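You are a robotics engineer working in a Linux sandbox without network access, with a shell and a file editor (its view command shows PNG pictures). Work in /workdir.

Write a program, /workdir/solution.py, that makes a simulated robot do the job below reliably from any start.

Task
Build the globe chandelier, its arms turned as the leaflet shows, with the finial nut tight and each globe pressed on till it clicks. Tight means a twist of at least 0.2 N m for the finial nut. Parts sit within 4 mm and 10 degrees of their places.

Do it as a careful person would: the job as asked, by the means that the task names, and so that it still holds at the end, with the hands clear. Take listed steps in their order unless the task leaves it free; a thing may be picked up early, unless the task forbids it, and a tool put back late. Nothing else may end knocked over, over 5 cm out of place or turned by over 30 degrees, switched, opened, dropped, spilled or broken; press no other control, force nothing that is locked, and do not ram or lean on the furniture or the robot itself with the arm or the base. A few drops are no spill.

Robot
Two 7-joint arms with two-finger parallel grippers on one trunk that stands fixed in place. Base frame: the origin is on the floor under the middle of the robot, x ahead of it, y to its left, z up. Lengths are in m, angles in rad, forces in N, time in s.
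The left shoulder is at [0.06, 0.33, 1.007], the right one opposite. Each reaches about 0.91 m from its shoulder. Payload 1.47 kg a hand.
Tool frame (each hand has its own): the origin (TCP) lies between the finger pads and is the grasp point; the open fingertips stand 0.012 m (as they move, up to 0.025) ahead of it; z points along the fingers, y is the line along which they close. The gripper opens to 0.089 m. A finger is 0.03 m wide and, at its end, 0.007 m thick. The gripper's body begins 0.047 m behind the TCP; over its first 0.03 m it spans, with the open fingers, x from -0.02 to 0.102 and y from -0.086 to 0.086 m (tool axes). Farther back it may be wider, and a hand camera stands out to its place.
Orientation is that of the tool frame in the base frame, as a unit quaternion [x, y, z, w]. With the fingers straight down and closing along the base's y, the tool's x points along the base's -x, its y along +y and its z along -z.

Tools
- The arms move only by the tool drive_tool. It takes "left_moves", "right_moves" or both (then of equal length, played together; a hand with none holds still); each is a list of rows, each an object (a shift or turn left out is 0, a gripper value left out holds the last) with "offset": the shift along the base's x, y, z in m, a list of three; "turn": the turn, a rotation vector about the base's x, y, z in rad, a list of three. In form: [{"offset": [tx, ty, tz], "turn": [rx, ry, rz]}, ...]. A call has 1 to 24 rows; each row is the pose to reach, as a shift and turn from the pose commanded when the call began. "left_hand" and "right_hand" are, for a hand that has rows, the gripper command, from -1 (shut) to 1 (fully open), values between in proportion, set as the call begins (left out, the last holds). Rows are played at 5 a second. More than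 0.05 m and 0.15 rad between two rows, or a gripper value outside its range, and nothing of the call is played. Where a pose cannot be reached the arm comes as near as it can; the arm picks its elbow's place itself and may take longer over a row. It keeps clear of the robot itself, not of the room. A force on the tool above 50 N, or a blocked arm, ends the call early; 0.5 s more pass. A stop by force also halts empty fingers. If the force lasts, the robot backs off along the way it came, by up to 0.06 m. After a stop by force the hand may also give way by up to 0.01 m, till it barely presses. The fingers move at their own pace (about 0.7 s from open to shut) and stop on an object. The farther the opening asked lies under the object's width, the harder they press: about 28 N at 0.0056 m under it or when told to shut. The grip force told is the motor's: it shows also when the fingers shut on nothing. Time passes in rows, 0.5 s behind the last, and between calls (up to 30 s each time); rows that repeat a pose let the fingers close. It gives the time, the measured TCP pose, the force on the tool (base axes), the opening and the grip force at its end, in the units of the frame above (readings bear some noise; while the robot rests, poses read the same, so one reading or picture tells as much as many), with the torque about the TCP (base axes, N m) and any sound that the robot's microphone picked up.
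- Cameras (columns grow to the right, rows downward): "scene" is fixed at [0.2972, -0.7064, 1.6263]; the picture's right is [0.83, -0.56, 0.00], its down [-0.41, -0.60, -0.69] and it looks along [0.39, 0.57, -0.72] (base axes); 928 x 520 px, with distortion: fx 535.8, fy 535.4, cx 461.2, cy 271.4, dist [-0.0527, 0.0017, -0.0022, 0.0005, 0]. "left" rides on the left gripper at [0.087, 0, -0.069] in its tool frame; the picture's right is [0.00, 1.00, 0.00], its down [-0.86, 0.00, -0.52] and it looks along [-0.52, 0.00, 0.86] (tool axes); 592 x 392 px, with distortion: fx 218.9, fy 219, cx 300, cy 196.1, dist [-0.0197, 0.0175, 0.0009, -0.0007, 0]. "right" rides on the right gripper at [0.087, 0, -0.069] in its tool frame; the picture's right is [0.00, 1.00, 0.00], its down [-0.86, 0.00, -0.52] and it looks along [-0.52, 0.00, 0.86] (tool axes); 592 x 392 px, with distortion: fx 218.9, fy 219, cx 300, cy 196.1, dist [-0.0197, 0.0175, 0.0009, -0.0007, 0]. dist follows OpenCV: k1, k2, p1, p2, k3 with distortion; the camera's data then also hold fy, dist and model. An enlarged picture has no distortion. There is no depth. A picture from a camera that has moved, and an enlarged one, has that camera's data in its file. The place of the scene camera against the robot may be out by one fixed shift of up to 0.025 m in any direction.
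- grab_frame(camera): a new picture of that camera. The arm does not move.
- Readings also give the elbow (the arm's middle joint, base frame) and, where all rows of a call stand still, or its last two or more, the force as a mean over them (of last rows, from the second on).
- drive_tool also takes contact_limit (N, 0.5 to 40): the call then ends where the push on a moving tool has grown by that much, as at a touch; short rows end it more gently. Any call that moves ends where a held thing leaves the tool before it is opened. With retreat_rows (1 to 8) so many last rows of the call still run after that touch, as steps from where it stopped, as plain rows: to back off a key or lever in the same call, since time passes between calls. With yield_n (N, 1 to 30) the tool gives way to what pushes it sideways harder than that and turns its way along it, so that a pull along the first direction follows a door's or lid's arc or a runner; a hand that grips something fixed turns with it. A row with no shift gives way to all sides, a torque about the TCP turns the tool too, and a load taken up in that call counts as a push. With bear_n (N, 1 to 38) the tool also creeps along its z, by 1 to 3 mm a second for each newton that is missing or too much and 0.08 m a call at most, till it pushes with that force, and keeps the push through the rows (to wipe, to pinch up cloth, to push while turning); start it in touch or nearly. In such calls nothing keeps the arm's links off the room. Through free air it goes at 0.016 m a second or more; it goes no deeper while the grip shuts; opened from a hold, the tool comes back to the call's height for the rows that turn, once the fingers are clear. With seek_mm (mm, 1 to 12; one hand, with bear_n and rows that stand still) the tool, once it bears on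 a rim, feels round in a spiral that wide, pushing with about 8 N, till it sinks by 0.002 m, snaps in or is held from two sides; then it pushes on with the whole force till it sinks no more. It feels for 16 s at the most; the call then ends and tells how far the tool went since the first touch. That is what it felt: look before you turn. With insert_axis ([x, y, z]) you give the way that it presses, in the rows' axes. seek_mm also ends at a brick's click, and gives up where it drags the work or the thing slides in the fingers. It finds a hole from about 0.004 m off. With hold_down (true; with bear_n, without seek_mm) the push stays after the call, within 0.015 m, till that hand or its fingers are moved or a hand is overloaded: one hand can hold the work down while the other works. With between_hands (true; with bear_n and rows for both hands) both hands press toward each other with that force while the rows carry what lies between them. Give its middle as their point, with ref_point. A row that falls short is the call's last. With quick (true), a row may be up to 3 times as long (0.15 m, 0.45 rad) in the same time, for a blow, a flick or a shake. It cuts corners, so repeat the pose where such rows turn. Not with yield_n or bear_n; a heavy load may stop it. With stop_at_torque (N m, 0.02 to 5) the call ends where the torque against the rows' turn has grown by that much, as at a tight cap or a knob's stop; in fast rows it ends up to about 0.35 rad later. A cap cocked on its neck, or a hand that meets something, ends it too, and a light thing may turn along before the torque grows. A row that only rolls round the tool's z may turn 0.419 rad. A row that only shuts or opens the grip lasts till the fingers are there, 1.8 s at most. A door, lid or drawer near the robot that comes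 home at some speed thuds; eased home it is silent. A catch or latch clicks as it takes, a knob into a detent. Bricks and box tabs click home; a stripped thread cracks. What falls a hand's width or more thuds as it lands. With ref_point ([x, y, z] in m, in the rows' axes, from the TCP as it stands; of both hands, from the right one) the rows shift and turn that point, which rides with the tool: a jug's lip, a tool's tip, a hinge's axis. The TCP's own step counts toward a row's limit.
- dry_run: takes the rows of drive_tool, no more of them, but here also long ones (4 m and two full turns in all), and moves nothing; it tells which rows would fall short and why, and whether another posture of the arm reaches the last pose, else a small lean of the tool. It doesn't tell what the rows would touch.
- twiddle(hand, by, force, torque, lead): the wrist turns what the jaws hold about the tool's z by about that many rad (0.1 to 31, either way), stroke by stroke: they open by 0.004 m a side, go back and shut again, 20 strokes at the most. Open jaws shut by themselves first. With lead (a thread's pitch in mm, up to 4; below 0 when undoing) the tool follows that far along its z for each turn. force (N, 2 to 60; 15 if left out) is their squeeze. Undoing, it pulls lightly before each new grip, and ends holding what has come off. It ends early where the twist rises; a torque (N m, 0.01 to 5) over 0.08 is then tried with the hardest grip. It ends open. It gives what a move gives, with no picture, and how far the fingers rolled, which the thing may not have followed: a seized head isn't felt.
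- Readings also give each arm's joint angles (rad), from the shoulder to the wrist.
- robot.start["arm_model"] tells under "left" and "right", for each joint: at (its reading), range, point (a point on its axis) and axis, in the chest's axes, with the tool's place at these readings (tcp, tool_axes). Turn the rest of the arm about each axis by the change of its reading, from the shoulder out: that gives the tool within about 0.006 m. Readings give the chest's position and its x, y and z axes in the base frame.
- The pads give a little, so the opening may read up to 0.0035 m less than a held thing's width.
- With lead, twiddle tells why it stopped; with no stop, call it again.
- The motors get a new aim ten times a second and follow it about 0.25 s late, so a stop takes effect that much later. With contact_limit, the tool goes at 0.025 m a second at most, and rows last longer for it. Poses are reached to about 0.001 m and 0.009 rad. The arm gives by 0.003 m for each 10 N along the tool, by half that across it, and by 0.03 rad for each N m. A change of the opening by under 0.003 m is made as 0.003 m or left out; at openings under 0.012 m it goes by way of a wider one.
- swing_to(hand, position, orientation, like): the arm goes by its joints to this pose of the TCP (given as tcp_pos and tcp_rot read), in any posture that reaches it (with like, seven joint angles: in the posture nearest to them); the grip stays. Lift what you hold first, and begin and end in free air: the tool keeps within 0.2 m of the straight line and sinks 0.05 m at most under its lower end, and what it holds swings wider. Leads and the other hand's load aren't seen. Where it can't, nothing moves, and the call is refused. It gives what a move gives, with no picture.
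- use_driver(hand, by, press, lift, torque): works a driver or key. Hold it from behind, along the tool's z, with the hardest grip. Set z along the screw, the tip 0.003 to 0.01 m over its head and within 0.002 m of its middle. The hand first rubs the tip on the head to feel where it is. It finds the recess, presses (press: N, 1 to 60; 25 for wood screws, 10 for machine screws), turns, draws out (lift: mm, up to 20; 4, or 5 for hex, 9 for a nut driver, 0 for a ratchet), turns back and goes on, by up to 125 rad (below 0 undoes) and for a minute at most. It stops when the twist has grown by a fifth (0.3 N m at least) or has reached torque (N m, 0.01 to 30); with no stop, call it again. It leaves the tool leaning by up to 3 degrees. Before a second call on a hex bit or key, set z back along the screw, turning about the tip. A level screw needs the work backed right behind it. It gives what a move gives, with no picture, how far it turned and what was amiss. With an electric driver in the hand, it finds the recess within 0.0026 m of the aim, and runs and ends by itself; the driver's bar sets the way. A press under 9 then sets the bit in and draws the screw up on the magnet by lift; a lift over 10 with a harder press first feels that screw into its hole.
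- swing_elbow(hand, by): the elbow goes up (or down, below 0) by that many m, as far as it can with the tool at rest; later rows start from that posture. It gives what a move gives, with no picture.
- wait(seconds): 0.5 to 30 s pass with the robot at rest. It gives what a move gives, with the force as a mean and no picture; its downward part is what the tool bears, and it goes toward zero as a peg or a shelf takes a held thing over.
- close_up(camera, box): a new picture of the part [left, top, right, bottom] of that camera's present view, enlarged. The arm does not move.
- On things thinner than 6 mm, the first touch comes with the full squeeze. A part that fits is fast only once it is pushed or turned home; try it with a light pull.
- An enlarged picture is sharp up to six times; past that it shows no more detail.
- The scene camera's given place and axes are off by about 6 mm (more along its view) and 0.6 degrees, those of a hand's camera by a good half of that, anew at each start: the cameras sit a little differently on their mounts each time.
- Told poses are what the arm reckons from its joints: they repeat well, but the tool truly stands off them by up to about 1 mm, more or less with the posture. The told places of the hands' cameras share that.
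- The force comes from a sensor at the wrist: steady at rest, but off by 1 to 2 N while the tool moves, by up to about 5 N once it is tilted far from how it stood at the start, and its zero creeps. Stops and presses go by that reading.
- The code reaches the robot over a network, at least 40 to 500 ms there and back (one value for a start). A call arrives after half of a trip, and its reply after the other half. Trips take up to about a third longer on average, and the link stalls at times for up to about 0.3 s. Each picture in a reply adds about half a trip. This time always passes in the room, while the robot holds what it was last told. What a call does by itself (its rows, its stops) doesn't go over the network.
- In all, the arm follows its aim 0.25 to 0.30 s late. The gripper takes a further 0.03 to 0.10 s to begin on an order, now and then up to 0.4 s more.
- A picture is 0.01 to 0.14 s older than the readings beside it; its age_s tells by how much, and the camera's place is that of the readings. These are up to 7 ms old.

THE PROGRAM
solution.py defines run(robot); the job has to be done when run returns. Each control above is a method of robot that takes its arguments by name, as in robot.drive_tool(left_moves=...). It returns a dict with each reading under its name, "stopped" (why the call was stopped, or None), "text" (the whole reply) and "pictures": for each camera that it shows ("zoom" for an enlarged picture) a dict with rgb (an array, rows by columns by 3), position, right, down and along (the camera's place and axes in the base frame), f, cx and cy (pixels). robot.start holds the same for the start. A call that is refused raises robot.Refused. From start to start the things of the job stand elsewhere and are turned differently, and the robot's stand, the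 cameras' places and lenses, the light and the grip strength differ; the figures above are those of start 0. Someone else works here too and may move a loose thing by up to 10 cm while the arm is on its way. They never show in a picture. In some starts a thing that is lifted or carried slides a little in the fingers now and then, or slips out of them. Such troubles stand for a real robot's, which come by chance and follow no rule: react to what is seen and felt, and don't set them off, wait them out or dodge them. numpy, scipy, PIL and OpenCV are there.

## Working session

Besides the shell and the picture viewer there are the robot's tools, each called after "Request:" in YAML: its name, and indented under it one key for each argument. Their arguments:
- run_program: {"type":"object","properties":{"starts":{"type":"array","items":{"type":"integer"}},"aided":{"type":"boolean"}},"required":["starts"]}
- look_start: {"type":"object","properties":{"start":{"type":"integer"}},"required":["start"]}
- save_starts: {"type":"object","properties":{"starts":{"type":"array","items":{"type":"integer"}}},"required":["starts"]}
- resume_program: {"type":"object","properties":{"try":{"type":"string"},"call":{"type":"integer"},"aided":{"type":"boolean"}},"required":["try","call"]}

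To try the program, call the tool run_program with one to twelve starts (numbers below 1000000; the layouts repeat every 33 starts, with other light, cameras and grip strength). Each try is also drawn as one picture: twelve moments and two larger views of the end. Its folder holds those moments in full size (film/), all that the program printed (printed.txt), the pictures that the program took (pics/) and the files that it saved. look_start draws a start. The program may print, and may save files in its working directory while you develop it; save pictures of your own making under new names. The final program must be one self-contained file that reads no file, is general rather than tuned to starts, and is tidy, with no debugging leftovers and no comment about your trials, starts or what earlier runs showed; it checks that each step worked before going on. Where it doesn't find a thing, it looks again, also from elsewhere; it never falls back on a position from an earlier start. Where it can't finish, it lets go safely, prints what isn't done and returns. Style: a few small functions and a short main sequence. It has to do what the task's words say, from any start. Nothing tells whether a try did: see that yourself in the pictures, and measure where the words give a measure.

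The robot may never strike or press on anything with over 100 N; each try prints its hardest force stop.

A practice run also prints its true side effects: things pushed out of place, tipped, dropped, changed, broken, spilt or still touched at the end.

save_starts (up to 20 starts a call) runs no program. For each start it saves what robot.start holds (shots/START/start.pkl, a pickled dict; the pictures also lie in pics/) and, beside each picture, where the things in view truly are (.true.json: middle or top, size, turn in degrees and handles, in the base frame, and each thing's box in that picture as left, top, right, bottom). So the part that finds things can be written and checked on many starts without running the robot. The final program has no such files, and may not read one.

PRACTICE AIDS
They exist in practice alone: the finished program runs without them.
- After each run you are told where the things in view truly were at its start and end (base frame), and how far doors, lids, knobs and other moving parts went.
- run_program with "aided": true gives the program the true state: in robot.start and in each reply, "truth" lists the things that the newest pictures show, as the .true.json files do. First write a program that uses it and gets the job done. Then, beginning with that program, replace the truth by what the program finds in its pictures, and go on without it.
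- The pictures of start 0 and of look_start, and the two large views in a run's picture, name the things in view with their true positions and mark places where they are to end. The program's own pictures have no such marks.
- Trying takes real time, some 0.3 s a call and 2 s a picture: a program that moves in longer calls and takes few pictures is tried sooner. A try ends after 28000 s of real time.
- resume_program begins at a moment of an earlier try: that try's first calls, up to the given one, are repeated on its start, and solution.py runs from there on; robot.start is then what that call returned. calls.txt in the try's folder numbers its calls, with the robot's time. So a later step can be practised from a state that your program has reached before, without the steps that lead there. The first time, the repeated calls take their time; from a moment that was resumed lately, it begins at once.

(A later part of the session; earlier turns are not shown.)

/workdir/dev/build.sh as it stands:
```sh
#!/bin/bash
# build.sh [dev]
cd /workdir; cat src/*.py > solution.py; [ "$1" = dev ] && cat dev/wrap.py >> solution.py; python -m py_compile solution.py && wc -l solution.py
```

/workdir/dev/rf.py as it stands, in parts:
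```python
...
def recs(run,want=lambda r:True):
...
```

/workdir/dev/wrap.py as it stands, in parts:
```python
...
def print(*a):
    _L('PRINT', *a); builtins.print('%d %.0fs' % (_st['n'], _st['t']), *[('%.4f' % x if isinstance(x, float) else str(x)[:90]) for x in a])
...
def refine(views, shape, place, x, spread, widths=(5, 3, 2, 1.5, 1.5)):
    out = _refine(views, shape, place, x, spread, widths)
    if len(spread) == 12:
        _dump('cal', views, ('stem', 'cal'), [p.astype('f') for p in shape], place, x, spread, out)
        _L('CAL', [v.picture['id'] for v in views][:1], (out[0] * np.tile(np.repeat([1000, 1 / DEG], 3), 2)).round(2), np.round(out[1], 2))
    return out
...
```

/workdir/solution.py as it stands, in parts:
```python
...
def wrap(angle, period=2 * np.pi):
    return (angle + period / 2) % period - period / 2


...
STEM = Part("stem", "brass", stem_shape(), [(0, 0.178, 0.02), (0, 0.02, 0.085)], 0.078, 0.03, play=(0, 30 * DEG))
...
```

Request:
run_program:
  starts: [84,66,68,69,70,71,72,73,74,75,77,81]
  aided: true

```text
start 84: the program crashed; ended at 56 s after 34 calls; force stops 0; side effects: none; picture: runs/022_start84/film.png
truly, at the start (base frame, m): chandelier stem middle [0.69, 0.025, 0.835], turned -55.0 degrees; long brass arm middle [0.681, 0.301, 0.76], turned 2.0 degrees; spacer sleeve middle [0.625, -0.46, 0.755], turned -95.0 degrees; medium brass arm middle [0.785, 0.395, 0.76], turned -4.0 degrees; spacer sleeve middle [0.669, -0.444, 0.755], turned -99.0 degrees; short brass arm middle [0.66, 0.182, 0.76], turned 4.0 degrees; opal globe middle [0.569, -0.25, 0.775], turned -90.0 degrees; opal globe middle [0.654, -0.25, 0.775], turned -90.0 degrees; opal globe middle [0.739, -0.25, 0.775], turned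 -90.0 degrees; opal globe middle [0.569, -0.335, 0.775], turned -90.0 degrees; opal globe middle [0.654, -0.335, 0.775], turned -90.0 degrees; opal globe middle [0.739, -0.335, 0.775], turned -90.0 degrees; finial nut middle [0.711, -0.417, 0.753], turned -91.0 degrees
truly, at the end (base frame, m): chandelier stem middle [0.581, -0.049, 0.835], turned -20.0 degrees; long brass arm middle [0.681, 0.301, 0.76], turned 2.0 degrees; spacer sleeve middle [0.625, -0.46, 0.755], turned -95.0 degrees; medium brass arm middle [0.785, 0.395, 0.76], turned -4.0 degrees; spacer sleeve middle [0.669, -0.444, 0.755], turned -99.0 degrees; short brass arm middle [0.66, 0.182, 0.76], turned 4.0 degrees; opal globe middle [0.569, -0.25, 0.775], turned -90.0 degrees; opal globe middle [0.654, -0.25, 0.775], turned -90.0 degrees; opal globe middle [0.739, -0.25, 0.775], turned -90.0 degrees; opal globe middle [0.569, -0.335, 0.775], turned -90.0 degrees; opal globe middle [0.654, -0.335, 0.775], turned -90.0 degrees; opal globe middle [0.739, -0.335, 0.775], turned -90.0 degrees; finial nut middle [0.711, -0.417, 0.753], turned -91.0 degrees
Traceback (most recent call last):
  File "solution.py", line 1052, in run
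    try: _run(_Proxy(robot))
         ~~~~^^^^^^^^^^^^^^^
  File "solution.py", line 984, in run
    persist(calibrate, hand, chandelier)
    ~~~~~~~^^^^^^^^^^^^^^^^^^^^^^^^^^^^^
  File "solution.py", line 967, in persist
    return step(hand, chandelier, *arguments)
  File "solution.py", line 761, in calibrate
    shifts.append(fit(pair, STEM.shape, stem, (0.018, 0.018), (0.012, 0.012))[0][:3, 3] - stem[:3, 3])
                  ~~~^^^^^^^^^^^^^^^^^^^^^^^^^^^^^^^^^^^^^^^^^^^^^^^^^^^^^^^^
  File "solution.py", line 1035, in fit
    out = _fit(views, shape, place, span, spread); p, q = out; c = _sys._getframe(1); part = c.f_locals['part']
                                                                                             ~~~~~~~~~~^^^^^^^^
KeyError: "local variable ''part'' is not defined"

start 66: the program crashed; ended at 57 s after 33 calls; force stops 0; side effects: none; picture: runs/022_start66/film.png
truly, at the start (base frame, m): chandelier stem middle [0.739, 0.041, 0.835], turned -73.0 degrees; long brass arm middle [0.69, 0.315, 0.76], turned -2.0 degrees; spacer sleeve middle [0.576, -0.455, 0.755], turned -101.0 degrees; medium brass arm middle [0.728, 0.425, 0.76], turned 7.0 degrees; spacer sleeve middle [0.71, -0.396, 0.755], turned -92.0 degrees; short brass arm middle [0.673, 0.242, 0.76], turned 8.0 degrees; opal globe middle [0.569, -0.25, 0.775], turned -90.0 degrees; opal globe middle [0.654, -0.25, 0.775], turned -90.0 degrees; opal globe middle [0.739, -0.25, 0.775], turned -90.0 degrees; opal globe middle [0.569, -0.335, 0.775], turned -90.0 degrees; opal globe middle [0.654, -0.335, 0.775], turned -90.0 degrees; opal globe middle [0.739, -0.335, 0.775], turned -90.0 degrees; finial nut middle [0.758, -0.461, 0.753], turned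 -103.0 degrees
truly, at the end (base frame, m): chandelier stem middle [0.569, -0.049, 0.835], turned -80.0 degrees; long brass arm middle [0.69, 0.315, 0.76], turned -2.0 degrees; spacer sleeve middle [0.576, -0.455, 0.755], turned -101.0 degrees; medium brass arm middle [0.728, 0.425, 0.76], turned 7.0 degrees; spacer sleeve middle [0.71, -0.396, 0.755], turned -92.0 degrees; short brass arm middle [0.673, 0.242, 0.76], turned 8.0 degrees; opal globe middle [0.569, -0.25, 0.775], turned -90.0 degrees; opal globe middle [0.654, -0.25, 0.775], turned -90.0 degrees; opal globe middle [0.739, -0.25, 0.775], turned -90.0 degrees; opal globe middle [0.569, -0.335, 0.775], turned -90.0 degrees; opal globe middle [0.654, -0.335, 0.775], turned -90.0 degrees; opal globe middle [0.739, -0.335, 0.775], turned -90.0 degrees; finial nut middle [0.758, -0.461, 0.753], turned -103.0 degrees
Traceback (most recent call last):
  File "solution.py", line 1052, in run
    try: _run(_Proxy(robot))
         ~~~~^^^^^^^^^^^^^^^
  File "solution.py", line 984, in run
    persist(calibrate, hand, chandelier)
    ~~~~~~~^^^^^^^^^^^^^^^^^^^^^^^^^^^^^
  File "solution.py", line 967, in persist
    return step(hand, chandelier, *arguments)
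  File "solution.py", line 761, in calibrate
    shifts.append(fit(pair, STEM.shape, stem, (0.018, 0.018), (0.012, 0.012))[0][:3, 3] - stem[:3, 3])
                  ~~~^^^^^^^^^^^^^^^^^^^^^^^^^^^^^^^^^^^^^^^^^^^^^^^^^^^^^^^^
  File "solution.py", line 1035, in fit
    out = _fit(views, shape, place, span, spread); p, q = out; c = _sys._getframe(1); part = c.f_locals['part']
                                                                                             ~~~~~~~~~~^^^^^^^^
KeyError: "local variable ''part'' is not defined"

start 68: the program crashed; ended at 43 s after 33 calls; force stops 0; side effects: none; picture: runs/022_start68/film.png
truly, at the start (base frame, m): chandelier stem middle [0.7, -0.043, 0.835], turned -89.0 degrees; long brass arm middle [0.749, 0.302, 0.76], turned 3.0 degrees; spacer sleeve middle [0.537, -0.406, 0.755], turned -80.0 degrees; medium brass arm middle [0.697, 0.417, 0.76], turned 11.0 degrees; spacer sleeve middle [0.603, -0.448, 0.755], turned -90.0 degrees; short brass arm middle [0.748, 0.165, 0.76], turned 2.0 degrees; opal globe middle [0.569, -0.25, 0.775], turned -90.0 degrees; opal globe middle [0.654, -0.25, 0.775], turned -90.0 degrees; opal globe middle [0.739, -0.25, 0.775], turned -90.0 degrees; opal globe middle [0.569, -0.335, 0.775], turned -90.0 degrees; opal globe middle [0.654, -0.335, 0.775], turned -90.0 degrees; opal globe middle [0.739, -0.335, 0.775], turned -90.0 degrees; finial nut middle [0.726, -0.449, 0.753], turned -64.0 degrees
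truly, at the end (base frame, m): chandelier stem middle [0.57, -0.051, 0.835], turned -80.0 degrees; long brass arm middle [0.749, 0.302, 0.76], turned 3.0 degrees; spacer sleeve middle [0.537, -0.406, 0.755], turned -80.0 degrees; medium brass arm middle [0.697, 0.417, 0.76], turned 11.0 degrees; spacer sleeve middle [0.603, -0.448, 0.755], turned -90.0 degrees; short brass arm middle [0.748, 0.165, 0.76], turned 2.0 degrees; opal globe middle [0.569, -0.25, 0.775], turned -90.0 degrees; opal globe middle [0.654, -0.25, 0.775], turned -90.0 degrees; opal globe middle [0.739, -0.25, 0.775], turned -90.0 degrees; opal globe middle [0.569, -0.335, 0.775], turned -90.0 degrees; opal globe middle [0.654, -0.335, 0.775], turned -90.0 degrees; opal globe middle [0.739, -0.335, 0.775], turned -90.0 degrees; finial nut middle [0.726, -0.449, 0.753], turned -64.0 degrees
Traceback (most recent call last):
  File "solution.py", line 1052, in run
    try: _run(_Proxy(robot))
         ~~~~^^^^^^^^^^^^^^^
  File "solution.py", line 984, in run
    persist(calibrate, hand, chandelier)
    ~~~~~~~^^^^^^^^^^^^^^^^^^^^^^^^^^^^^
  File "solution.py", line 967, in persist
    return step(hand, chandelier, *arguments)
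  File "solution.py", line 761, in calibrate
    shifts.append(fit(pair, STEM.shape, stem, (0.018, 0.018), (0.012, 0.012))[0][:3, 3] - stem[:3, 3])
                  ~~~^^^^^^^^^^^^^^^^^^^^^^^^^^^^^^^^^^^^^^^^^^^^^^^^^^^^^^^^
  File "solution.py", line 1035, in fit
    out = _fit(views, shape, place, span, spread); p, q = out; c = _sys._getframe(1); part = c.f_locals['part']
                                                                                             ~~~~~~~~~~^^^^^^^^
KeyError: "local variable ''part'' is not defined"

start 69: the program crashed; ended at 46 s after 31 calls; force stops 0; side effects: none; picture: runs/022_start69/film.png
truly, at the start (base frame, m): chandelier stem middle [0.673, -0.019, 0.835], turned -83.0 degrees; long brass arm middle [0.754, 0.291, 0.76], turned 1.0 degrees; spacer sleeve middle [0.592, -0.413, 0.755], turned -116.0 degrees; medium brass arm middle [0.666, 0.382, 0.76], turned 18.0 degrees; spacer sleeve middle [0.72, -0.427, 0.755], turned -92.0 degrees; short brass arm middle [0.739, 0.149, 0.76], turned -32.0 degrees; opal globe middle [0.57, -0.249, 0.775], turned -86.0 degrees; opal globe middle [0.654, -0.25, 0.775], turned -90.0 degrees; opal globe middle [0.739, -0.25, 0.775], turned -90.0 degrees; opal globe middle [0.569, -0.337, 0.775], turned -85.0 degrees; opal globe middle [0.654, -0.335, 0.775], turned -90.0 degrees; opal globe middle [0.738, -0.337, 0.775], turned -91.0 degrees; finial nut middle [0.766, -0.453, 0.753], turned -105.0 degrees
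truly, at the end (base frame, m): chandelier stem middle [0.571, -0.05, 0.835], turned -80.0 degrees; long brass arm middle [0.754, 0.291, 0.76], turned 1.0 degrees; spacer sleeve middle [0.592, -0.413, 0.755], turned -116.0 degrees; medium brass arm middle [0.666, 0.382, 0.76], turned 18.0 degrees; spacer sleeve middle [0.72, -0.427, 0.755], turned -92.0 degrees; short brass arm middle [0.739, 0.149, 0.76], turned -32.0 degrees; opal globe middle [0.57, -0.249, 0.775], turned -86.0 degrees; opal globe middle [0.654, -0.25, 0.775], turned -90.0 degrees; opal globe middle [0.739, -0.25, 0.775], turned -90.0 degrees; opal globe middle [0.569, -0.337, 0.775], turned -85.0 degrees; opal globe middle [0.654, -0.335, 0.775], turned -90.0 degrees; opal globe middle [0.738, -0.337, 0.775], turned -91.0 degrees; finial nut middle [0.766, -0.453, 0.753], turned -105.0 degrees
Traceback (most recent call last):
  File "solution.py", line 1052, in run
    try: _run(_Proxy(robot))
         ~~~~^^^^^^^^^^^^^^^
  File "solution.py", line 984, in run
    persist(calibrate, hand, chandelier)
    ~~~~~~~^^^^^^^^^^^^^^^^^^^^^^^^^^^^^
  File "solution.py", line 967, in persist
    return step(hand, chandelier, *arguments)
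  File "solution.py", line 761, in calibrate
    shifts.append(fit(pair, STEM.shape, stem, (0.018, 0.018), (0.012, 0.012))[0][:3, 3] - stem[:3, 3])
                  ~~~^^^^^^^^^^^^^^^^^^^^^^^^^^^^^^^^^^^^^^^^^^^^^^^^^^^^^^^^
  File "solution.py", line 1035, in fit
    out = _fit(views, shape, place, span, spread); p, q = out; c = _sys._getframe(1); part = c.f_locals['part']
                                                                                             ~~~~~~~~~~^^^^^^^^
KeyError: "local variable ''part'' is not defined"

start 70: the program crashed; ended at 39 s after 32 calls; force stops 0; side effects: none; picture: runs/022_start70/film.png
truly, at the start (base frame, m): chandelier stem middle [0.694, 0.026, 0.835], turned -72.0 degrees; long brass arm middle [0.752, 0.324, 0.76], turned -1.0 degrees; spacer sleeve middle [0.571, -0.409, 0.755], turned -77.0 degrees; medium brass arm middle [0.656, 0.418, 0.76], turned 16.0 degrees; spacer sleeve middle [0.645, -0.401, 0.755], turned -95.0 degrees; short brass arm middle [0.763, 0.199, 0.76], turned 14.0 degrees; opal globe middle [0.569, -0.25, 0.775], turned -90.0 degrees; opal globe middle [0.654, -0.249, 0.775], turned -97.0 degrees; opal globe middle [0.739, -0.25, 0.775], turned -90.0 degrees; opal globe middle [0.569, -0.335, 0.775], turned -90.0 degrees; opal globe middle [0.654, -0.335, 0.775], turned -90.0 degrees; opal globe middle [0.739, -0.335, 0.775], turned -90.0 degrees; finial nut middle [0.727, -0.427, 0.753], turned -67.0 degrees
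truly, at the end (base frame, m): chandelier stem middle [0.562, -0.052, 0.835], turned -80.0 degrees; long brass arm middle [0.752, 0.324, 0.76], turned -1.0 degrees; spacer sleeve middle [0.571, -0.409, 0.755], turned -77.0 degrees; medium brass arm middle [0.656, 0.418, 0.76], turned 16.0 degrees; spacer sleeve middle [0.645, -0.401, 0.755], turned -95.0 degrees; short brass arm middle [0.763, 0.199, 0.76], turned 14.0 degrees; opal globe middle [0.569, -0.25, 0.775], turned -90.0 degrees; opal globe middle [0.654, -0.249, 0.775], turned -97.0 degrees; opal globe middle [0.739, -0.25, 0.775], turned -90.0 degrees; opal globe middle [0.569, -0.335, 0.775], turned -90.0 degrees; opal globe middle [0.654, -0.335, 0.775], turned -90.0 degrees; opal globe middle [0.739, -0.335, 0.775], turned -90.0 degrees; finial nut middle [0.727, -0.427, 0.753], turned -67.0 degrees
Traceback (most recent call last):
  File "solution.py", line 1052, in run
    try: _run(_Proxy(robot))
         ~~~~^^^^^^^^^^^^^^^
  File "solution.py", line 984, in run
    persist(calibrate, hand, chandelier)
    ~~~~~~~^^^^^^^^^^^^^^^^^^^^^^^^^^^^^
  File "solution.py", line 967, in persist
    return step(hand, chandelier, *arguments)
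  File "solution.py", line 761, in calibrate
    shifts.append(fit(pair, STEM.shape, stem, (0.018, 0.018), (0.012, 0.012))[0][:3, 3] - stem[:3, 3])
                  ~~~^^^^^^^^^^^^^^^^^^^^^^^^^^^^^^^^^^^^^^^^^^^^^^^^^^^^^^^^
  File "solution.py", line 1035, in fit
    out = _fit(views, shape, place, span, spread); p, q = out; c = _sys._getframe(1); part = c.f_locals['part']
                                                                                             ~~~~~~~~~~^^^^^^^^
KeyError: "local variable ''part'' is not defined"

start 71: the program crashed; ended at 55 s after 36 calls; force stops 0; side effects: none; picture: runs/022_start71/film.png
truly, at the start (base frame, m): chandelier stem middle [0.737, 0.005, 0.835], turned -77.0 degrees; long brass arm middle [0.754, 0.306, 0.76], turned -1.0 degrees; spacer sleeve middle [0.549, -0.448, 0.755], turned -65.0 degrees; medium brass arm middle [0.668, 0.429, 0.76], turned 22.0 degrees; spacer sleeve middle [0.729, -0.403, 0.755], turned -81.0 degrees; short brass arm middle [0.677, 0.204, 0.76], turned -16.0 degrees; opal globe middle [0.569, -0.25, 0.775], turned -90.0 degrees; opal globe middle [0.654, -0.25, 0.775], turned -90.0 degrees; opal globe middle [0.739, -0.25, 0.775], turned -90.0 degrees; opal globe middle [0.569, -0.335, 0.775], turned -90.0 degrees; opal globe middle [0.654, -0.335, 0.775], turned -90.0 degrees; opal globe middle [0.739, -0.335, 0.775], turned -90.0 degrees; finial nut middle [0.736, -0.461, 0.753], turned -88.0 degrees
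truly, at the end (base frame, m): chandelier stem middle [0.569, -0.053, 0.835], turned -80.0 degrees; long brass arm middle [0.754, 0.306, 0.76], turned -1.0 degrees; spacer sleeve middle [0.549, -0.448, 0.755], turned -65.0 degrees; medium brass arm middle [0.668, 0.429, 0.76], turned 22.0 degrees; spacer sleeve middle [0.729, -0.403, 0.755], turned -81.0 degrees; short brass arm middle [0.677, 0.204, 0.76], turned -16.0 degrees; opal globe middle [0.569, -0.25, 0.775], turned -90.0 degrees; opal globe middle [0.654, -0.25, 0.775], turned -90.0 degrees; opal globe middle [0.739, -0.25, 0.775], turned -90.0 degrees; opal globe middle [0.569, -0.335, 0.775], turned -90.0 degrees; opal globe middle [0.654, -0.335, 0.775], turned -90.0 degrees; opal globe middle [0.739, -0.335, 0.775], turned -90.0 degrees; finial nut middle [0.736, -0.461, 0.753], turned -88.0 degrees
Traceback (most recent call last):
  File "solution.py", line 1052, in run
    try: _run(_Proxy(robot))
         ~~~~^^^^^^^^^^^^^^^
  File "solution.py", line 984, in run
    persist(calibrate, hand, chandelier)
    ~~~~~~~^^^^^^^^^^^^^^^^^^^^^^^^^^^^^
  File "solution.py", line 967, in persist
    return step(hand, chandelier, *arguments)
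  File "solution.py", line 761, in calibrate
    shifts.append(fit(pair, STEM.shape, stem, (0.018, 0.018), (0.012, 0.012))[0][:3, 3] - stem[:3, 3])
                  ~~~^^^^^^^^^^^^^^^^^^^^^^^^^^^^^^^^^^^^^^^^^^^^^^^^^^^^^^^^
  File "solution.py", line 1035, in fit
    out = _fit(views, shape, place, span, spread); p, q = out; c = _sys._getframe(1); part = c.f_locals['part']
                                                                                             ~~~~~~~~~~^^^^^^^^
KeyError: "local variable ''part'' is not defined"

start 72: the program crashed; ended at 47 s after 33 calls; force stops 0; side effects: none; picture: runs/022_start72/film.png
truly, at the start (base frame, m): chandelier stem middle [0.709, -0.031, 0.835], turned -84.0 degrees; long brass arm middle [0.689, 0.302, 0.76], turned -3.0 degrees; spacer sleeve middle [0.704, -0.473, 0.755], turned -70.0 degrees; medium brass arm middle [0.633, 0.391, 0.76], turned 14.0 degrees; spacer sleeve middle [0.651, -0.46, 0.755], turned -85.0 degrees; short brass arm middle [0.603, 0.182, 0.76], turned -9.0 degrees; opal globe middle [0.569, -0.25, 0.775], turned -90.0 degrees; opal globe middle [0.654, -0.25, 0.775], turned -90.0 degrees; opal globe middle [0.739, -0.25, 0.775], turned -90.0 degrees; opal globe middle [0.569, -0.335, 0.775], turned -90.0 degrees; opal globe middle [0.654, -0.335, 0.775], turned -90.0 degrees; opal globe middle [0.739, -0.335, 0.775], turned -90.0 degrees; finial nut middle [0.825, -0.329, 0.753], turned -99.0 degrees
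truly, at the end (base frame, m): chandelier stem middle [0.576, -0.05, 0.835], turned -80.0 degrees; long brass arm middle [0.689, 0.302, 0.76], turned -3.0 degrees; spacer sleeve middle [0.704, -0.473, 0.755], turned -70.0 degrees; medium brass arm middle [0.633, 0.391, 0.76], turned 14.0 degrees; spacer sleeve middle [0.651, -0.46, 0.755], turned -85.0 degrees; short brass arm middle [0.603, 0.182, 0.76], turned -9.0 degrees; opal globe middle [0.569, -0.25, 0.775], turned -90.0 degrees; opal globe middle [0.654, -0.25, 0.775], turned -90.0 degrees; opal globe middle [0.739, -0.25, 0.775], turned -90.0 degrees; opal globe middle [0.569, -0.335, 0.775], turned -90.0 degrees; opal globe middle [0.654, -0.335, 0.775], turned -90.0 degrees; opal globe middle [0.739, -0.335, 0.775], turned -90.0 degrees; finial nut middle [0.825, -0.329, 0.753], turned -99.0 degrees
Traceback (most recent call last):
  File "solution.py", line 1052, in run
    try: _run(_Proxy(robot))
         ~~~~^^^^^^^^^^^^^^^
  File "solution.py", line 984, in run
    persist(calibrate, hand, chandelier)
    ~~~~~~~^^^^^^^^^^^^^^^^^^^^^^^^^^^^^
  File "solution.py", line 967, in persist
    return step(hand, chandelier, *arguments)
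  File "solution.py", line 761, in calibrate
    shifts.append(fit(pair, STEM.shape, stem, (0.018, 0.018), (0.012, 0.012))[0][:3, 3] - stem[:3, 3])
                  ~~~^^^^^^^^^^^^^^^^^^^^^^^^^^^^^^^^^^^^^^^^^^^^^^^^^^^^^^^^
  File "solution.py", line 1035, in fit
    out = _fit(views, shape, place, span, spread); p, q = out; c = _sys._getframe(1); part = c.f_locals['part']
                                                                                             ~~~~~~~~~~^^^^^^^^
KeyError: "local variable ''part'' is not defined"

start 73: the program crashed; ended at 63 s after 33 calls; force stops 0; side effects: none; picture: runs/022_start73/film.png
truly, at the start (base frame, m): chandelier stem middle [0.7, 0.038, 0.835], turned -102.0 degrees; long brass arm middle [0.697, 0.312, 0.76], turned 4.0 degrees; spacer sleeve middle [0.582, -0.442, 0.755], turned -81.0 degrees; medium brass arm middle [0.661, 0.413, 0.76], turned -12.0 degrees; spacer sleeve middle [0.665, -0.412, 0.755], turned -59.0 degrees; short brass arm middle [0.707, 0.227, 0.76], turned 12.0 degrees; opal globe middle [0.569, -0.25, 0.775], turned -90.0 degrees; opal globe middle [0.654, -0.25, 0.775], turned -90.0 degrees; opal globe middle [0.739, -0.25, 0.775], turned -90.0 degrees; opal globe middle [0.569, -0.335, 0.775], turned -90.0 degrees; opal globe middle [0.654, -0.335, 0.775], turned -90.0 degrees; opal globe middle [0.739, -0.335, 0.775], turned -90.0 degrees; finial nut middle [0.738, -0.427, 0.753], turned -117.0 degrees
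truly, at the end (base frame, m): chandelier stem middle [0.571, -0.047, 0.835], turned -80.0 degrees; long brass arm middle [0.697, 0.312, 0.76], turned 4.0 degrees; spacer sleeve middle [0.582, -0.442, 0.755], turned -81.0 degrees; medium brass arm middle [0.661, 0.413, 0.76], turned -12.0 degrees; spacer sleeve middle [0.665, -0.412, 0.755], turned -59.0 degrees; short brass arm middle [0.707, 0.227, 0.76], turned 12.0 degrees; opal globe middle [0.569, -0.25, 0.775], turned -90.0 degrees; opal globe middle [0.654, -0.25, 0.775], turned -90.0 degrees; opal globe middle [0.739, -0.25, 0.775], turned -90.0 degrees; opal globe middle [0.569, -0.335, 0.775], turned -90.0 degrees; opal globe middle [0.654, -0.335, 0.775], turned -90.0 degrees; opal globe middle [0.739, -0.335, 0.775], turned -90.0 degrees; finial nut middle [0.738, -0.427, 0.753], turned -117.0 degrees
Traceback (most recent call last):
  File "solution.py", line 1052, in run
    try: _run(_Proxy(robot))
         ~~~~^^^^^^^^^^^^^^^
  File "solution.py", line 984, in run
    persist(calibrate, hand, chandelier)
    ~~~~~~~^^^^^^^^^^^^^^^^^^^^^^^^^^^^^
  File "solution.py", line 967, in persist
    return step(hand, chandelier, *arguments)
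  File "solution.py", line 761, in calibrate
    shifts.append(fit(pair, STEM.shape, stem, (0.018, 0.018), (0.012, 0.012))[0][:3, 3] - stem[:3, 3])
                  ~~~^^^^^^^^^^^^^^^^^^^^^^^^^^^^^^^^^^^^^^^^^^^^^^^^^^^^^^^^
  File "solution.py", line 1035, in fit
    out = _fit(views, shape, place, span, spread); p, q = out; c = _sys._getframe(1); part = c.f_locals['part']
                                                                                             ~~~~~~~~~~^^^^^^^^
KeyError: "local variable ''part'' is not defined"

start 74: the program crashed; ended at 54 s after 33 calls; force stops 0; side effects: none; picture: runs/022_start74/film.png
truly, at the start (base frame, m): chandelier stem middle [0.749, 0.024, 0.835], turned -99.0 degrees; long brass arm middle [0.69, 0.315, 0.76], turned -2.0 degrees; spacer sleeve middle [0.574, -0.417, 0.755], turned -75.0 degrees; medium brass arm middle [0.721, 0.409, 0.76], turned 6.0 degrees; spacer sleeve middle [0.665, -0.438, 0.755], turned -115.0 degrees; short brass arm middle [0.735, 0.211, 0.76], turned 20.0 degrees; opal globe middle [0.569, -0.25, 0.775], turned -90.0 degrees; opal globe middle [0.654, -0.25, 0.775], turned -90.0 degrees; opal globe middle [0.739, -0.25, 0.775], turned -90.0 degrees; opal globe middle [0.569, -0.335, 0.775], turned -90.0 degrees; opal globe middle [0.654, -0.335, 0.775], turned -90.0 degrees; opal globe middle [0.739, -0.335, 0.775], turned -90.0 degrees; finial nut middle [0.737, -0.427, 0.753], turned -53.0 degrees
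truly, at the end (base frame, m): chandelier stem middle [0.571, -0.048, 0.835], turned -80.0 degrees; long brass arm middle [0.69, 0.315, 0.76], turned -2.0 degrees; spacer sleeve middle [0.574, -0.417, 0.755], turned -75.0 degrees; medium brass arm middle [0.721, 0.409, 0.76], turned 6.0 degrees; spacer sleeve middle [0.665, -0.438, 0.755], turned -115.0 degrees; short brass arm middle [0.735, 0.211, 0.76], turned 20.0 degrees; opal globe middle [0.569, -0.25, 0.775], turned -90.0 degrees; opal globe middle [0.654, -0.25, 0.775], turned -90.0 degrees; opal globe middle [0.739, -0.25, 0.775], turned -90.0 degrees; opal globe middle [0.569, -0.335, 0.775], turned -90.0 degrees; opal globe middle [0.654, -0.335, 0.775], turned -90.0 degrees; opal globe middle [0.739, -0.335, 0.775], turned -90.0 degrees; finial nut middle [0.737, -0.427, 0.753], turned -53.0 degrees
Traceback (most recent call last):
  File "solution.py", line 1052, in run
    try: _run(_Proxy(robot))
         ~~~~^^^^^^^^^^^^^^^
  File "solution.py", line 984, in run
    persist(calibrate, hand, chandelier)
    ~~~~~~~^^^^^^^^^^^^^^^^^^^^^^^^^^^^^
  File "solution.py", line 967, in persist
    return step(hand, chandelier, *arguments)
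  File "solution.py", line 761, in calibrate
    shifts.append(fit(pair, STEM.shape, stem, (0.018, 0.018), (0.012, 0.012))[0][:3, 3] - stem[:3, 3])
                  ~~~^^^^^^^^^^^^^^^^^^^^^^^^^^^^^^^^^^^^^^^^^^^^^^^^^^^^^^^^
  File "solution.py", line 1035, in fit
    out = _fit(views, shape, place, span, spread); p, q = out; c = _sys._getframe(1); part = c.f_locals['part']
                                                                                             ~~~~~~~~~~^^^^^^^^
KeyError: "local variable ''part'' is not defined"

start 75: the program crashed; ended at 49 s after 33 calls; force stops 0; side effects: none; picture: runs/022_start75/film.png
truly, at the start (base frame, m): chandelier stem middle [0.682, 0.025, 0.835], turned -83.0 degrees; long brass arm middle [0.699, 0.305, 0.76], turned 5.0 degrees; spacer sleeve middle [0.567, -0.441, 0.755], turned -61.0 degrees; medium brass arm middle [0.64, 0.41, 0.76], turned 3.0 degrees; spacer sleeve middle [0.715, -0.439, 0.755], turned -66.0 degrees; short brass arm middle [0.734, 0.229, 0.76], turned 4.0 degrees; opal globe middle [0.569, -0.25, 0.775], turned -90.0 degrees; opal globe middle [0.654, -0.25, 0.775], turned -90.0 degrees; opal globe middle [0.739, -0.25, 0.775], turned -90.0 degrees; opal globe middle [0.569, -0.335, 0.775], turned -90.0 degrees; opal globe middle [0.654, -0.335, 0.775], turned -90.0 degrees; opal globe middle [0.739, -0.335, 0.775], turned -90.0 degrees; finial nut middle [0.77, -0.443, 0.753], turned -79.0 degrees
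truly, at the end (base frame, m): chandelier stem middle [0.581, -0.049, 0.835], turned -80.0 degrees; long brass arm middle [0.699, 0.305, 0.76], turned 5.0 degrees; spacer sleeve middle [0.567, -0.441, 0.755], turned -61.0 degrees; medium brass arm middle [0.64, 0.41, 0.76], turned 3.0 degrees; spacer sleeve middle [0.715, -0.439, 0.755], turned -66.0 degrees; short brass arm middle [0.734, 0.229, 0.76], turned 4.0 degrees; opal globe middle [0.569, -0.25, 0.775], turned -90.0 degrees; opal globe middle [0.654, -0.25, 0.775], turned -90.0 degrees; opal globe middle [0.739, -0.25, 0.775], turned -90.0 degrees; opal globe middle [0.569, -0.335, 0.775], turned -90.0 degrees; opal globe middle [0.654, -0.335, 0.775], turned -90.0 degrees; opal globe middle [0.739, -0.335, 0.775], turned -90.0 degrees; finial nut middle [0.77, -0.443, 0.753], turned -79.0 degrees
Traceback (most recent call last):
  File "solution.py", line 1052, in run
    try: _run(_Proxy(robot))
         ~~~~^^^^^^^^^^^^^^^
  File "solution.py", line 984, in run
    persist(calibrate, hand, chandelier)
    ~~~~~~~^^^^^^^^^^^^^^^^^^^^^^^^^^^^^
  File "solution.py", line 967, in persist
    return step(hand, chandelier, *arguments)
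  File "solution.py", line 761, in calibrate
    shifts.append(fit(pair, STEM.shape, stem, (0.018, 0.018), (0.012, 0.012))[0][:3, 3] - stem[:3, 3])
                  ~~~^^^^^^^^^^^^^^^^^^^^^^^^^^^^^^^^^^^^^^^^^^^^^^^^^^^^^^^^
  File "solution.py", line 1035, in fit
    out = _fit(views, shape, place, span, spread); p, q = out; c = _sys._getframe(1); part = c.f_locals['part']
                                                                                             ~~~~~~~~~~^^^^^^^^
KeyError: "local variable ''part'' is not defined"

start 77: the program crashed; ended at 55 s after 34 calls; force stops 0; side effects: none; picture: runs/022_start77/film.png
truly, at the start (base frame, m): chandelier stem middle [0.731, 0.024, 0.835], turned -114.0 degrees; long brass arm middle [0.664, 0.327, 0.76], turned 1.0 degrees; spacer sleeve middle [0.562, -0.464, 0.755], turned -70.0 degrees; medium brass arm middle [0.676, 0.395, 0.76], turned -3.0 degrees; spacer sleeve middle [0.771, -0.405, 0.755], turned -84.0 degrees; short brass arm middle [0.707, 0.209, 0.76], turned 13.0 degrees; opal globe middle [0.569, -0.25, 0.775], turned -90.0 degrees; opal globe middle [0.654, -0.25, 0.775], turned -90.0 degrees; opal globe middle [0.739, -0.25, 0.775], turned -90.0 degrees; opal globe middle [0.569, -0.335, 0.775], turned -90.0 degrees; opal globe middle [0.654, -0.335, 0.775], turned -90.0 degrees; opal globe middle [0.739, -0.335, 0.775], turned -90.0 degrees; finial nut middle [0.695, -0.407, 0.753], turned -88.0 degrees
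truly, at the end (base frame, m): chandelier stem middle [0.574, -0.048, 0.835], turned -80.0 degrees; long brass arm middle [0.664, 0.327, 0.76], turned 1.0 degrees; spacer sleeve middle [0.562, -0.464, 0.755], turned -70.0 degrees; medium brass arm middle [0.676, 0.395, 0.76], turned -3.0 degrees; spacer sleeve middle [0.771, -0.405, 0.755], turned -84.0 degrees; short brass arm middle [0.707, 0.209, 0.76], turned 13.0 degrees; opal globe middle [0.569, -0.25, 0.775], turned -90.0 degrees; opal globe middle [0.654, -0.25, 0.775], turned -90.0 degrees; opal globe middle [0.739, -0.25, 0.775], turned -90.0 degrees; opal globe middle [0.569, -0.335, 0.775], turned -90.0 degrees; opal globe middle [0.654, -0.335, 0.775], turned -90.0 degrees; opal globe middle [0.739, -0.335, 0.775], turned -90.0 degrees; finial nut middle [0.695, -0.407, 0.753], turned -88.0 degrees
Traceback (most recent call last):
  File "solution.py", line 1052, in run
    try: _run(_Proxy(robot))
         ~~~~^^^^^^^^^^^^^^^
  File "solution.py", line 984, in run
    persist(calibrate, hand, chandelier)
    ~~~~~~~^^^^^^^^^^^^^^^^^^^^^^^^^^^^^
  File "solution.py", line 967, in persist
    return step(hand, chandelier, *arguments)
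  File "solution.py", line 761, in calibrate
    shifts.append(fit(pair, STEM.shape, stem, (0.018, 0.018), (0.012, 0.012))[0][:3, 3] - stem[:3, 3])
                  ~~~^^^^^^^^^^^^^^^^^^^^^^^^^^^^^^^^^^^^^^^^^^^^^^^^^^^^^^^^
  File "solution.py", line 1035, in fit
    out = _fit(views, shape, place, span, spread); p, q = out; c = _sys._getframe(1); part = c.f_locals['part']
                                                                                             ~~~~~~~~~~^^^^^^^^
KeyError: "local variable ''part'' is not defined"

start 81: the program crashed; ended at 49 s after 35 calls; force stops 0; side effects: none; picture: runs/022_start81/film.png
truly, at the start (base frame, m): chandelier stem middle [0.733, 0.046, 0.835], turned -109.0 degrees; long brass arm middle [0.692, 0.318, 0.76], turned -2.0 degrees; spacer sleeve middle [0.535, -0.417, 0.755], turned -75.0 degrees; medium brass arm middle [0.734, 0.429, 0.76], turned 25.0 degrees; spacer sleeve middle [0.586, -0.414, 0.755], turned -62.0 degrees; short brass arm middle [0.691, 0.22, 0.76], turned -9.0 degrees; opal globe middle [0.569, -0.25, 0.775], turned -90.0 degrees; opal globe middle [0.654, -0.25, 0.775], turned -90.0 degrees; opal globe middle [0.739, -0.25, 0.775], turned -90.0 degrees; opal globe middle [0.569, -0.335, 0.775], turned -90.0 degrees; opal globe middle [0.654, -0.335, 0.775], turned -90.0 degrees; opal globe middle [0.739, -0.335, 0.775], turned -90.0 degrees; finial nut middle [0.734, -0.422, 0.753], turned -87.0 degrees
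truly, at the end (base frame, m): chandelier stem middle [0.57, -0.051, 0.835], turned -80.0 degrees; long brass arm middle [0.692, 0.318, 0.76], turned -2.0 degrees; spacer sleeve middle [0.535, -0.417, 0.755], turned -75.0 degrees; medium brass arm middle [0.734, 0.429, 0.76], turned 25.0 degrees; spacer sleeve middle [0.586, -0.414, 0.755], turned -62.0 degrees; short brass arm middle [0.691, 0.22, 0.76], turned -9.0 degrees; opal globe middle [0.569, -0.25, 0.775], turned -90.0 degrees; opal globe middle [0.654, -0.25, 0.775], turned -90.0 degrees; opal globe middle [0.739, -0.25, 0.775], turned -90.0 degrees; opal globe middle [0.569, -0.335, 0.775], turned -90.0 degrees; opal globe middle [0.654, -0.335, 0.775], turned -90.0 degrees; opal globe middle [0.739, -0.335, 0.775], turned -90.0 degrees; finial nut middle [0.734, -0.422, 0.753], turned -87.0 degrees
Traceback (most recent call last):
  File "solution.py", line 1052, in run
    try: _run(_Proxy(robot))
         ~~~~^^^^^^^^^^^^^^^
  File "solution.py", line 984, in run
    persist(calibrate, hand, chandelier)
    ~~~~~~~^^^^^^^^^^^^^^^^^^^^^^^^^^^^^
  File "solution.py", line 967, in persist
    return step(hand, chandelier, *arguments)
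  File "solution.py", line 761, in calibrate
    shifts.append(fit(pair, STEM.shape, stem, (0.018, 0.018), (0.012, 0.012))[0][:3, 3] - stem[:3, 3])
                  ~~~^^^^^^^^^^^^^^^^^^^^^^^^^^^^^^^^^^^^^^^^^^^^^^^^^^^^^^^^
  File "solution.py", line 1035, in fit
    out = _fit(views, shape, place, span, spread); p, q = out; c = _sys._getframe(1); part = c.f_locals['part']
                                                                                             ~~~~~~~~~~^^^^^^^^
KeyError: "local variable ''part'' is not defined"
```

```bash
cd /workdir; python - <<'EOF'
f='dev/wrap.py'; s=open(f).read()
s=s.replace("part = c.f_locals['part']","part = c.f_locals.get('part', STEM)")
s=s.replace("if len(spread) == 12:","if _sys._getframe(1).f_code.co_name == 'calibrate':")
open(f,'w').write(s)
EOF
dev/build.sh dev; rm -rf runs/022_*; mkdir -p /tmp/sm && cd /tmp/sm && python - <<'EOF'
import sys; sys.path.insert(0,'/workdir/dev')
import rf, runpy, numpy as np
S=runpy.run_path('/workdir/solution.py')
r=next(rf.recs('021_start84',lambda r:r['kind']=='cal'))
vs=[]
for v in r['views']:
    w=S['View'](v.picture,v.fix); w.hidden=v.hidden; vs.append(w)
class H:
    shoulder=np.array([.06,.33,1.007]); sign=1; fix=np.zeros(6); doubt=S['MOUNTING']; k=0
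    def release(s): pass
    def travel(s,p): pass
    def park(s): pass
    def close_ups(s,*a): s.k+=2; return vs[s.k-2:s.k]
c=S['Chandelier'](); c.place=r['rest'][1]; h=H(); S['calibrate'](h,c); print(h.fix,c.place[:3,3]); print(open('log.txt').read())
EOF
```

```text
1053 solution.py
[ 0.0012  0.0039  0.005  -0.0033  0.0056  0.0036] [ 0.5863 -0.0478  0.74  ]
0 0s FIT calibrate stem [61, 62] (0.5818 -0.0515 0.7400 y97.5 r0.0 p0.0) q0.82  d [-0.9 -5.6 -0. ] 
0 0s FIT calibrate stem [64, 65] (0.5904 -0.0532 0.7400 y97.5 r-0.0 p0.0) q0.90  d [ -3.7 -13.9   0. ] 
0 0s FIT calibrate stem [67, 68] (0.5930 -0.0441 0.7400 y97.5 r0.0 p-0.0) q0.82  d [  5.  -17.6  -0. ] 
0 0s FIT calibrate stem [70, 71] (0.5831 -0.0422 0.7400 y97.5 r0.0 p0.0) q0.71  d [ 8.2 -8.   0. ] 
0 0s CAL [61] [-0.47  0.39 -0.   -0.09 -0.15 -0.17  1.21  4.36  3.25 -0.17  0.33  0.2 ] [0.8  0.92 0.88 0.96 1.   1.   0.75 0.86]
0 0s CAL [61] [ 0.04  0.77  0.    0.1   0.03  2.39  1.15  3.93  5.03 -0.19  0.32  0.21] [0.95 0.98 0.94 0.97 0.99 0.98 0.86 0.94]
```

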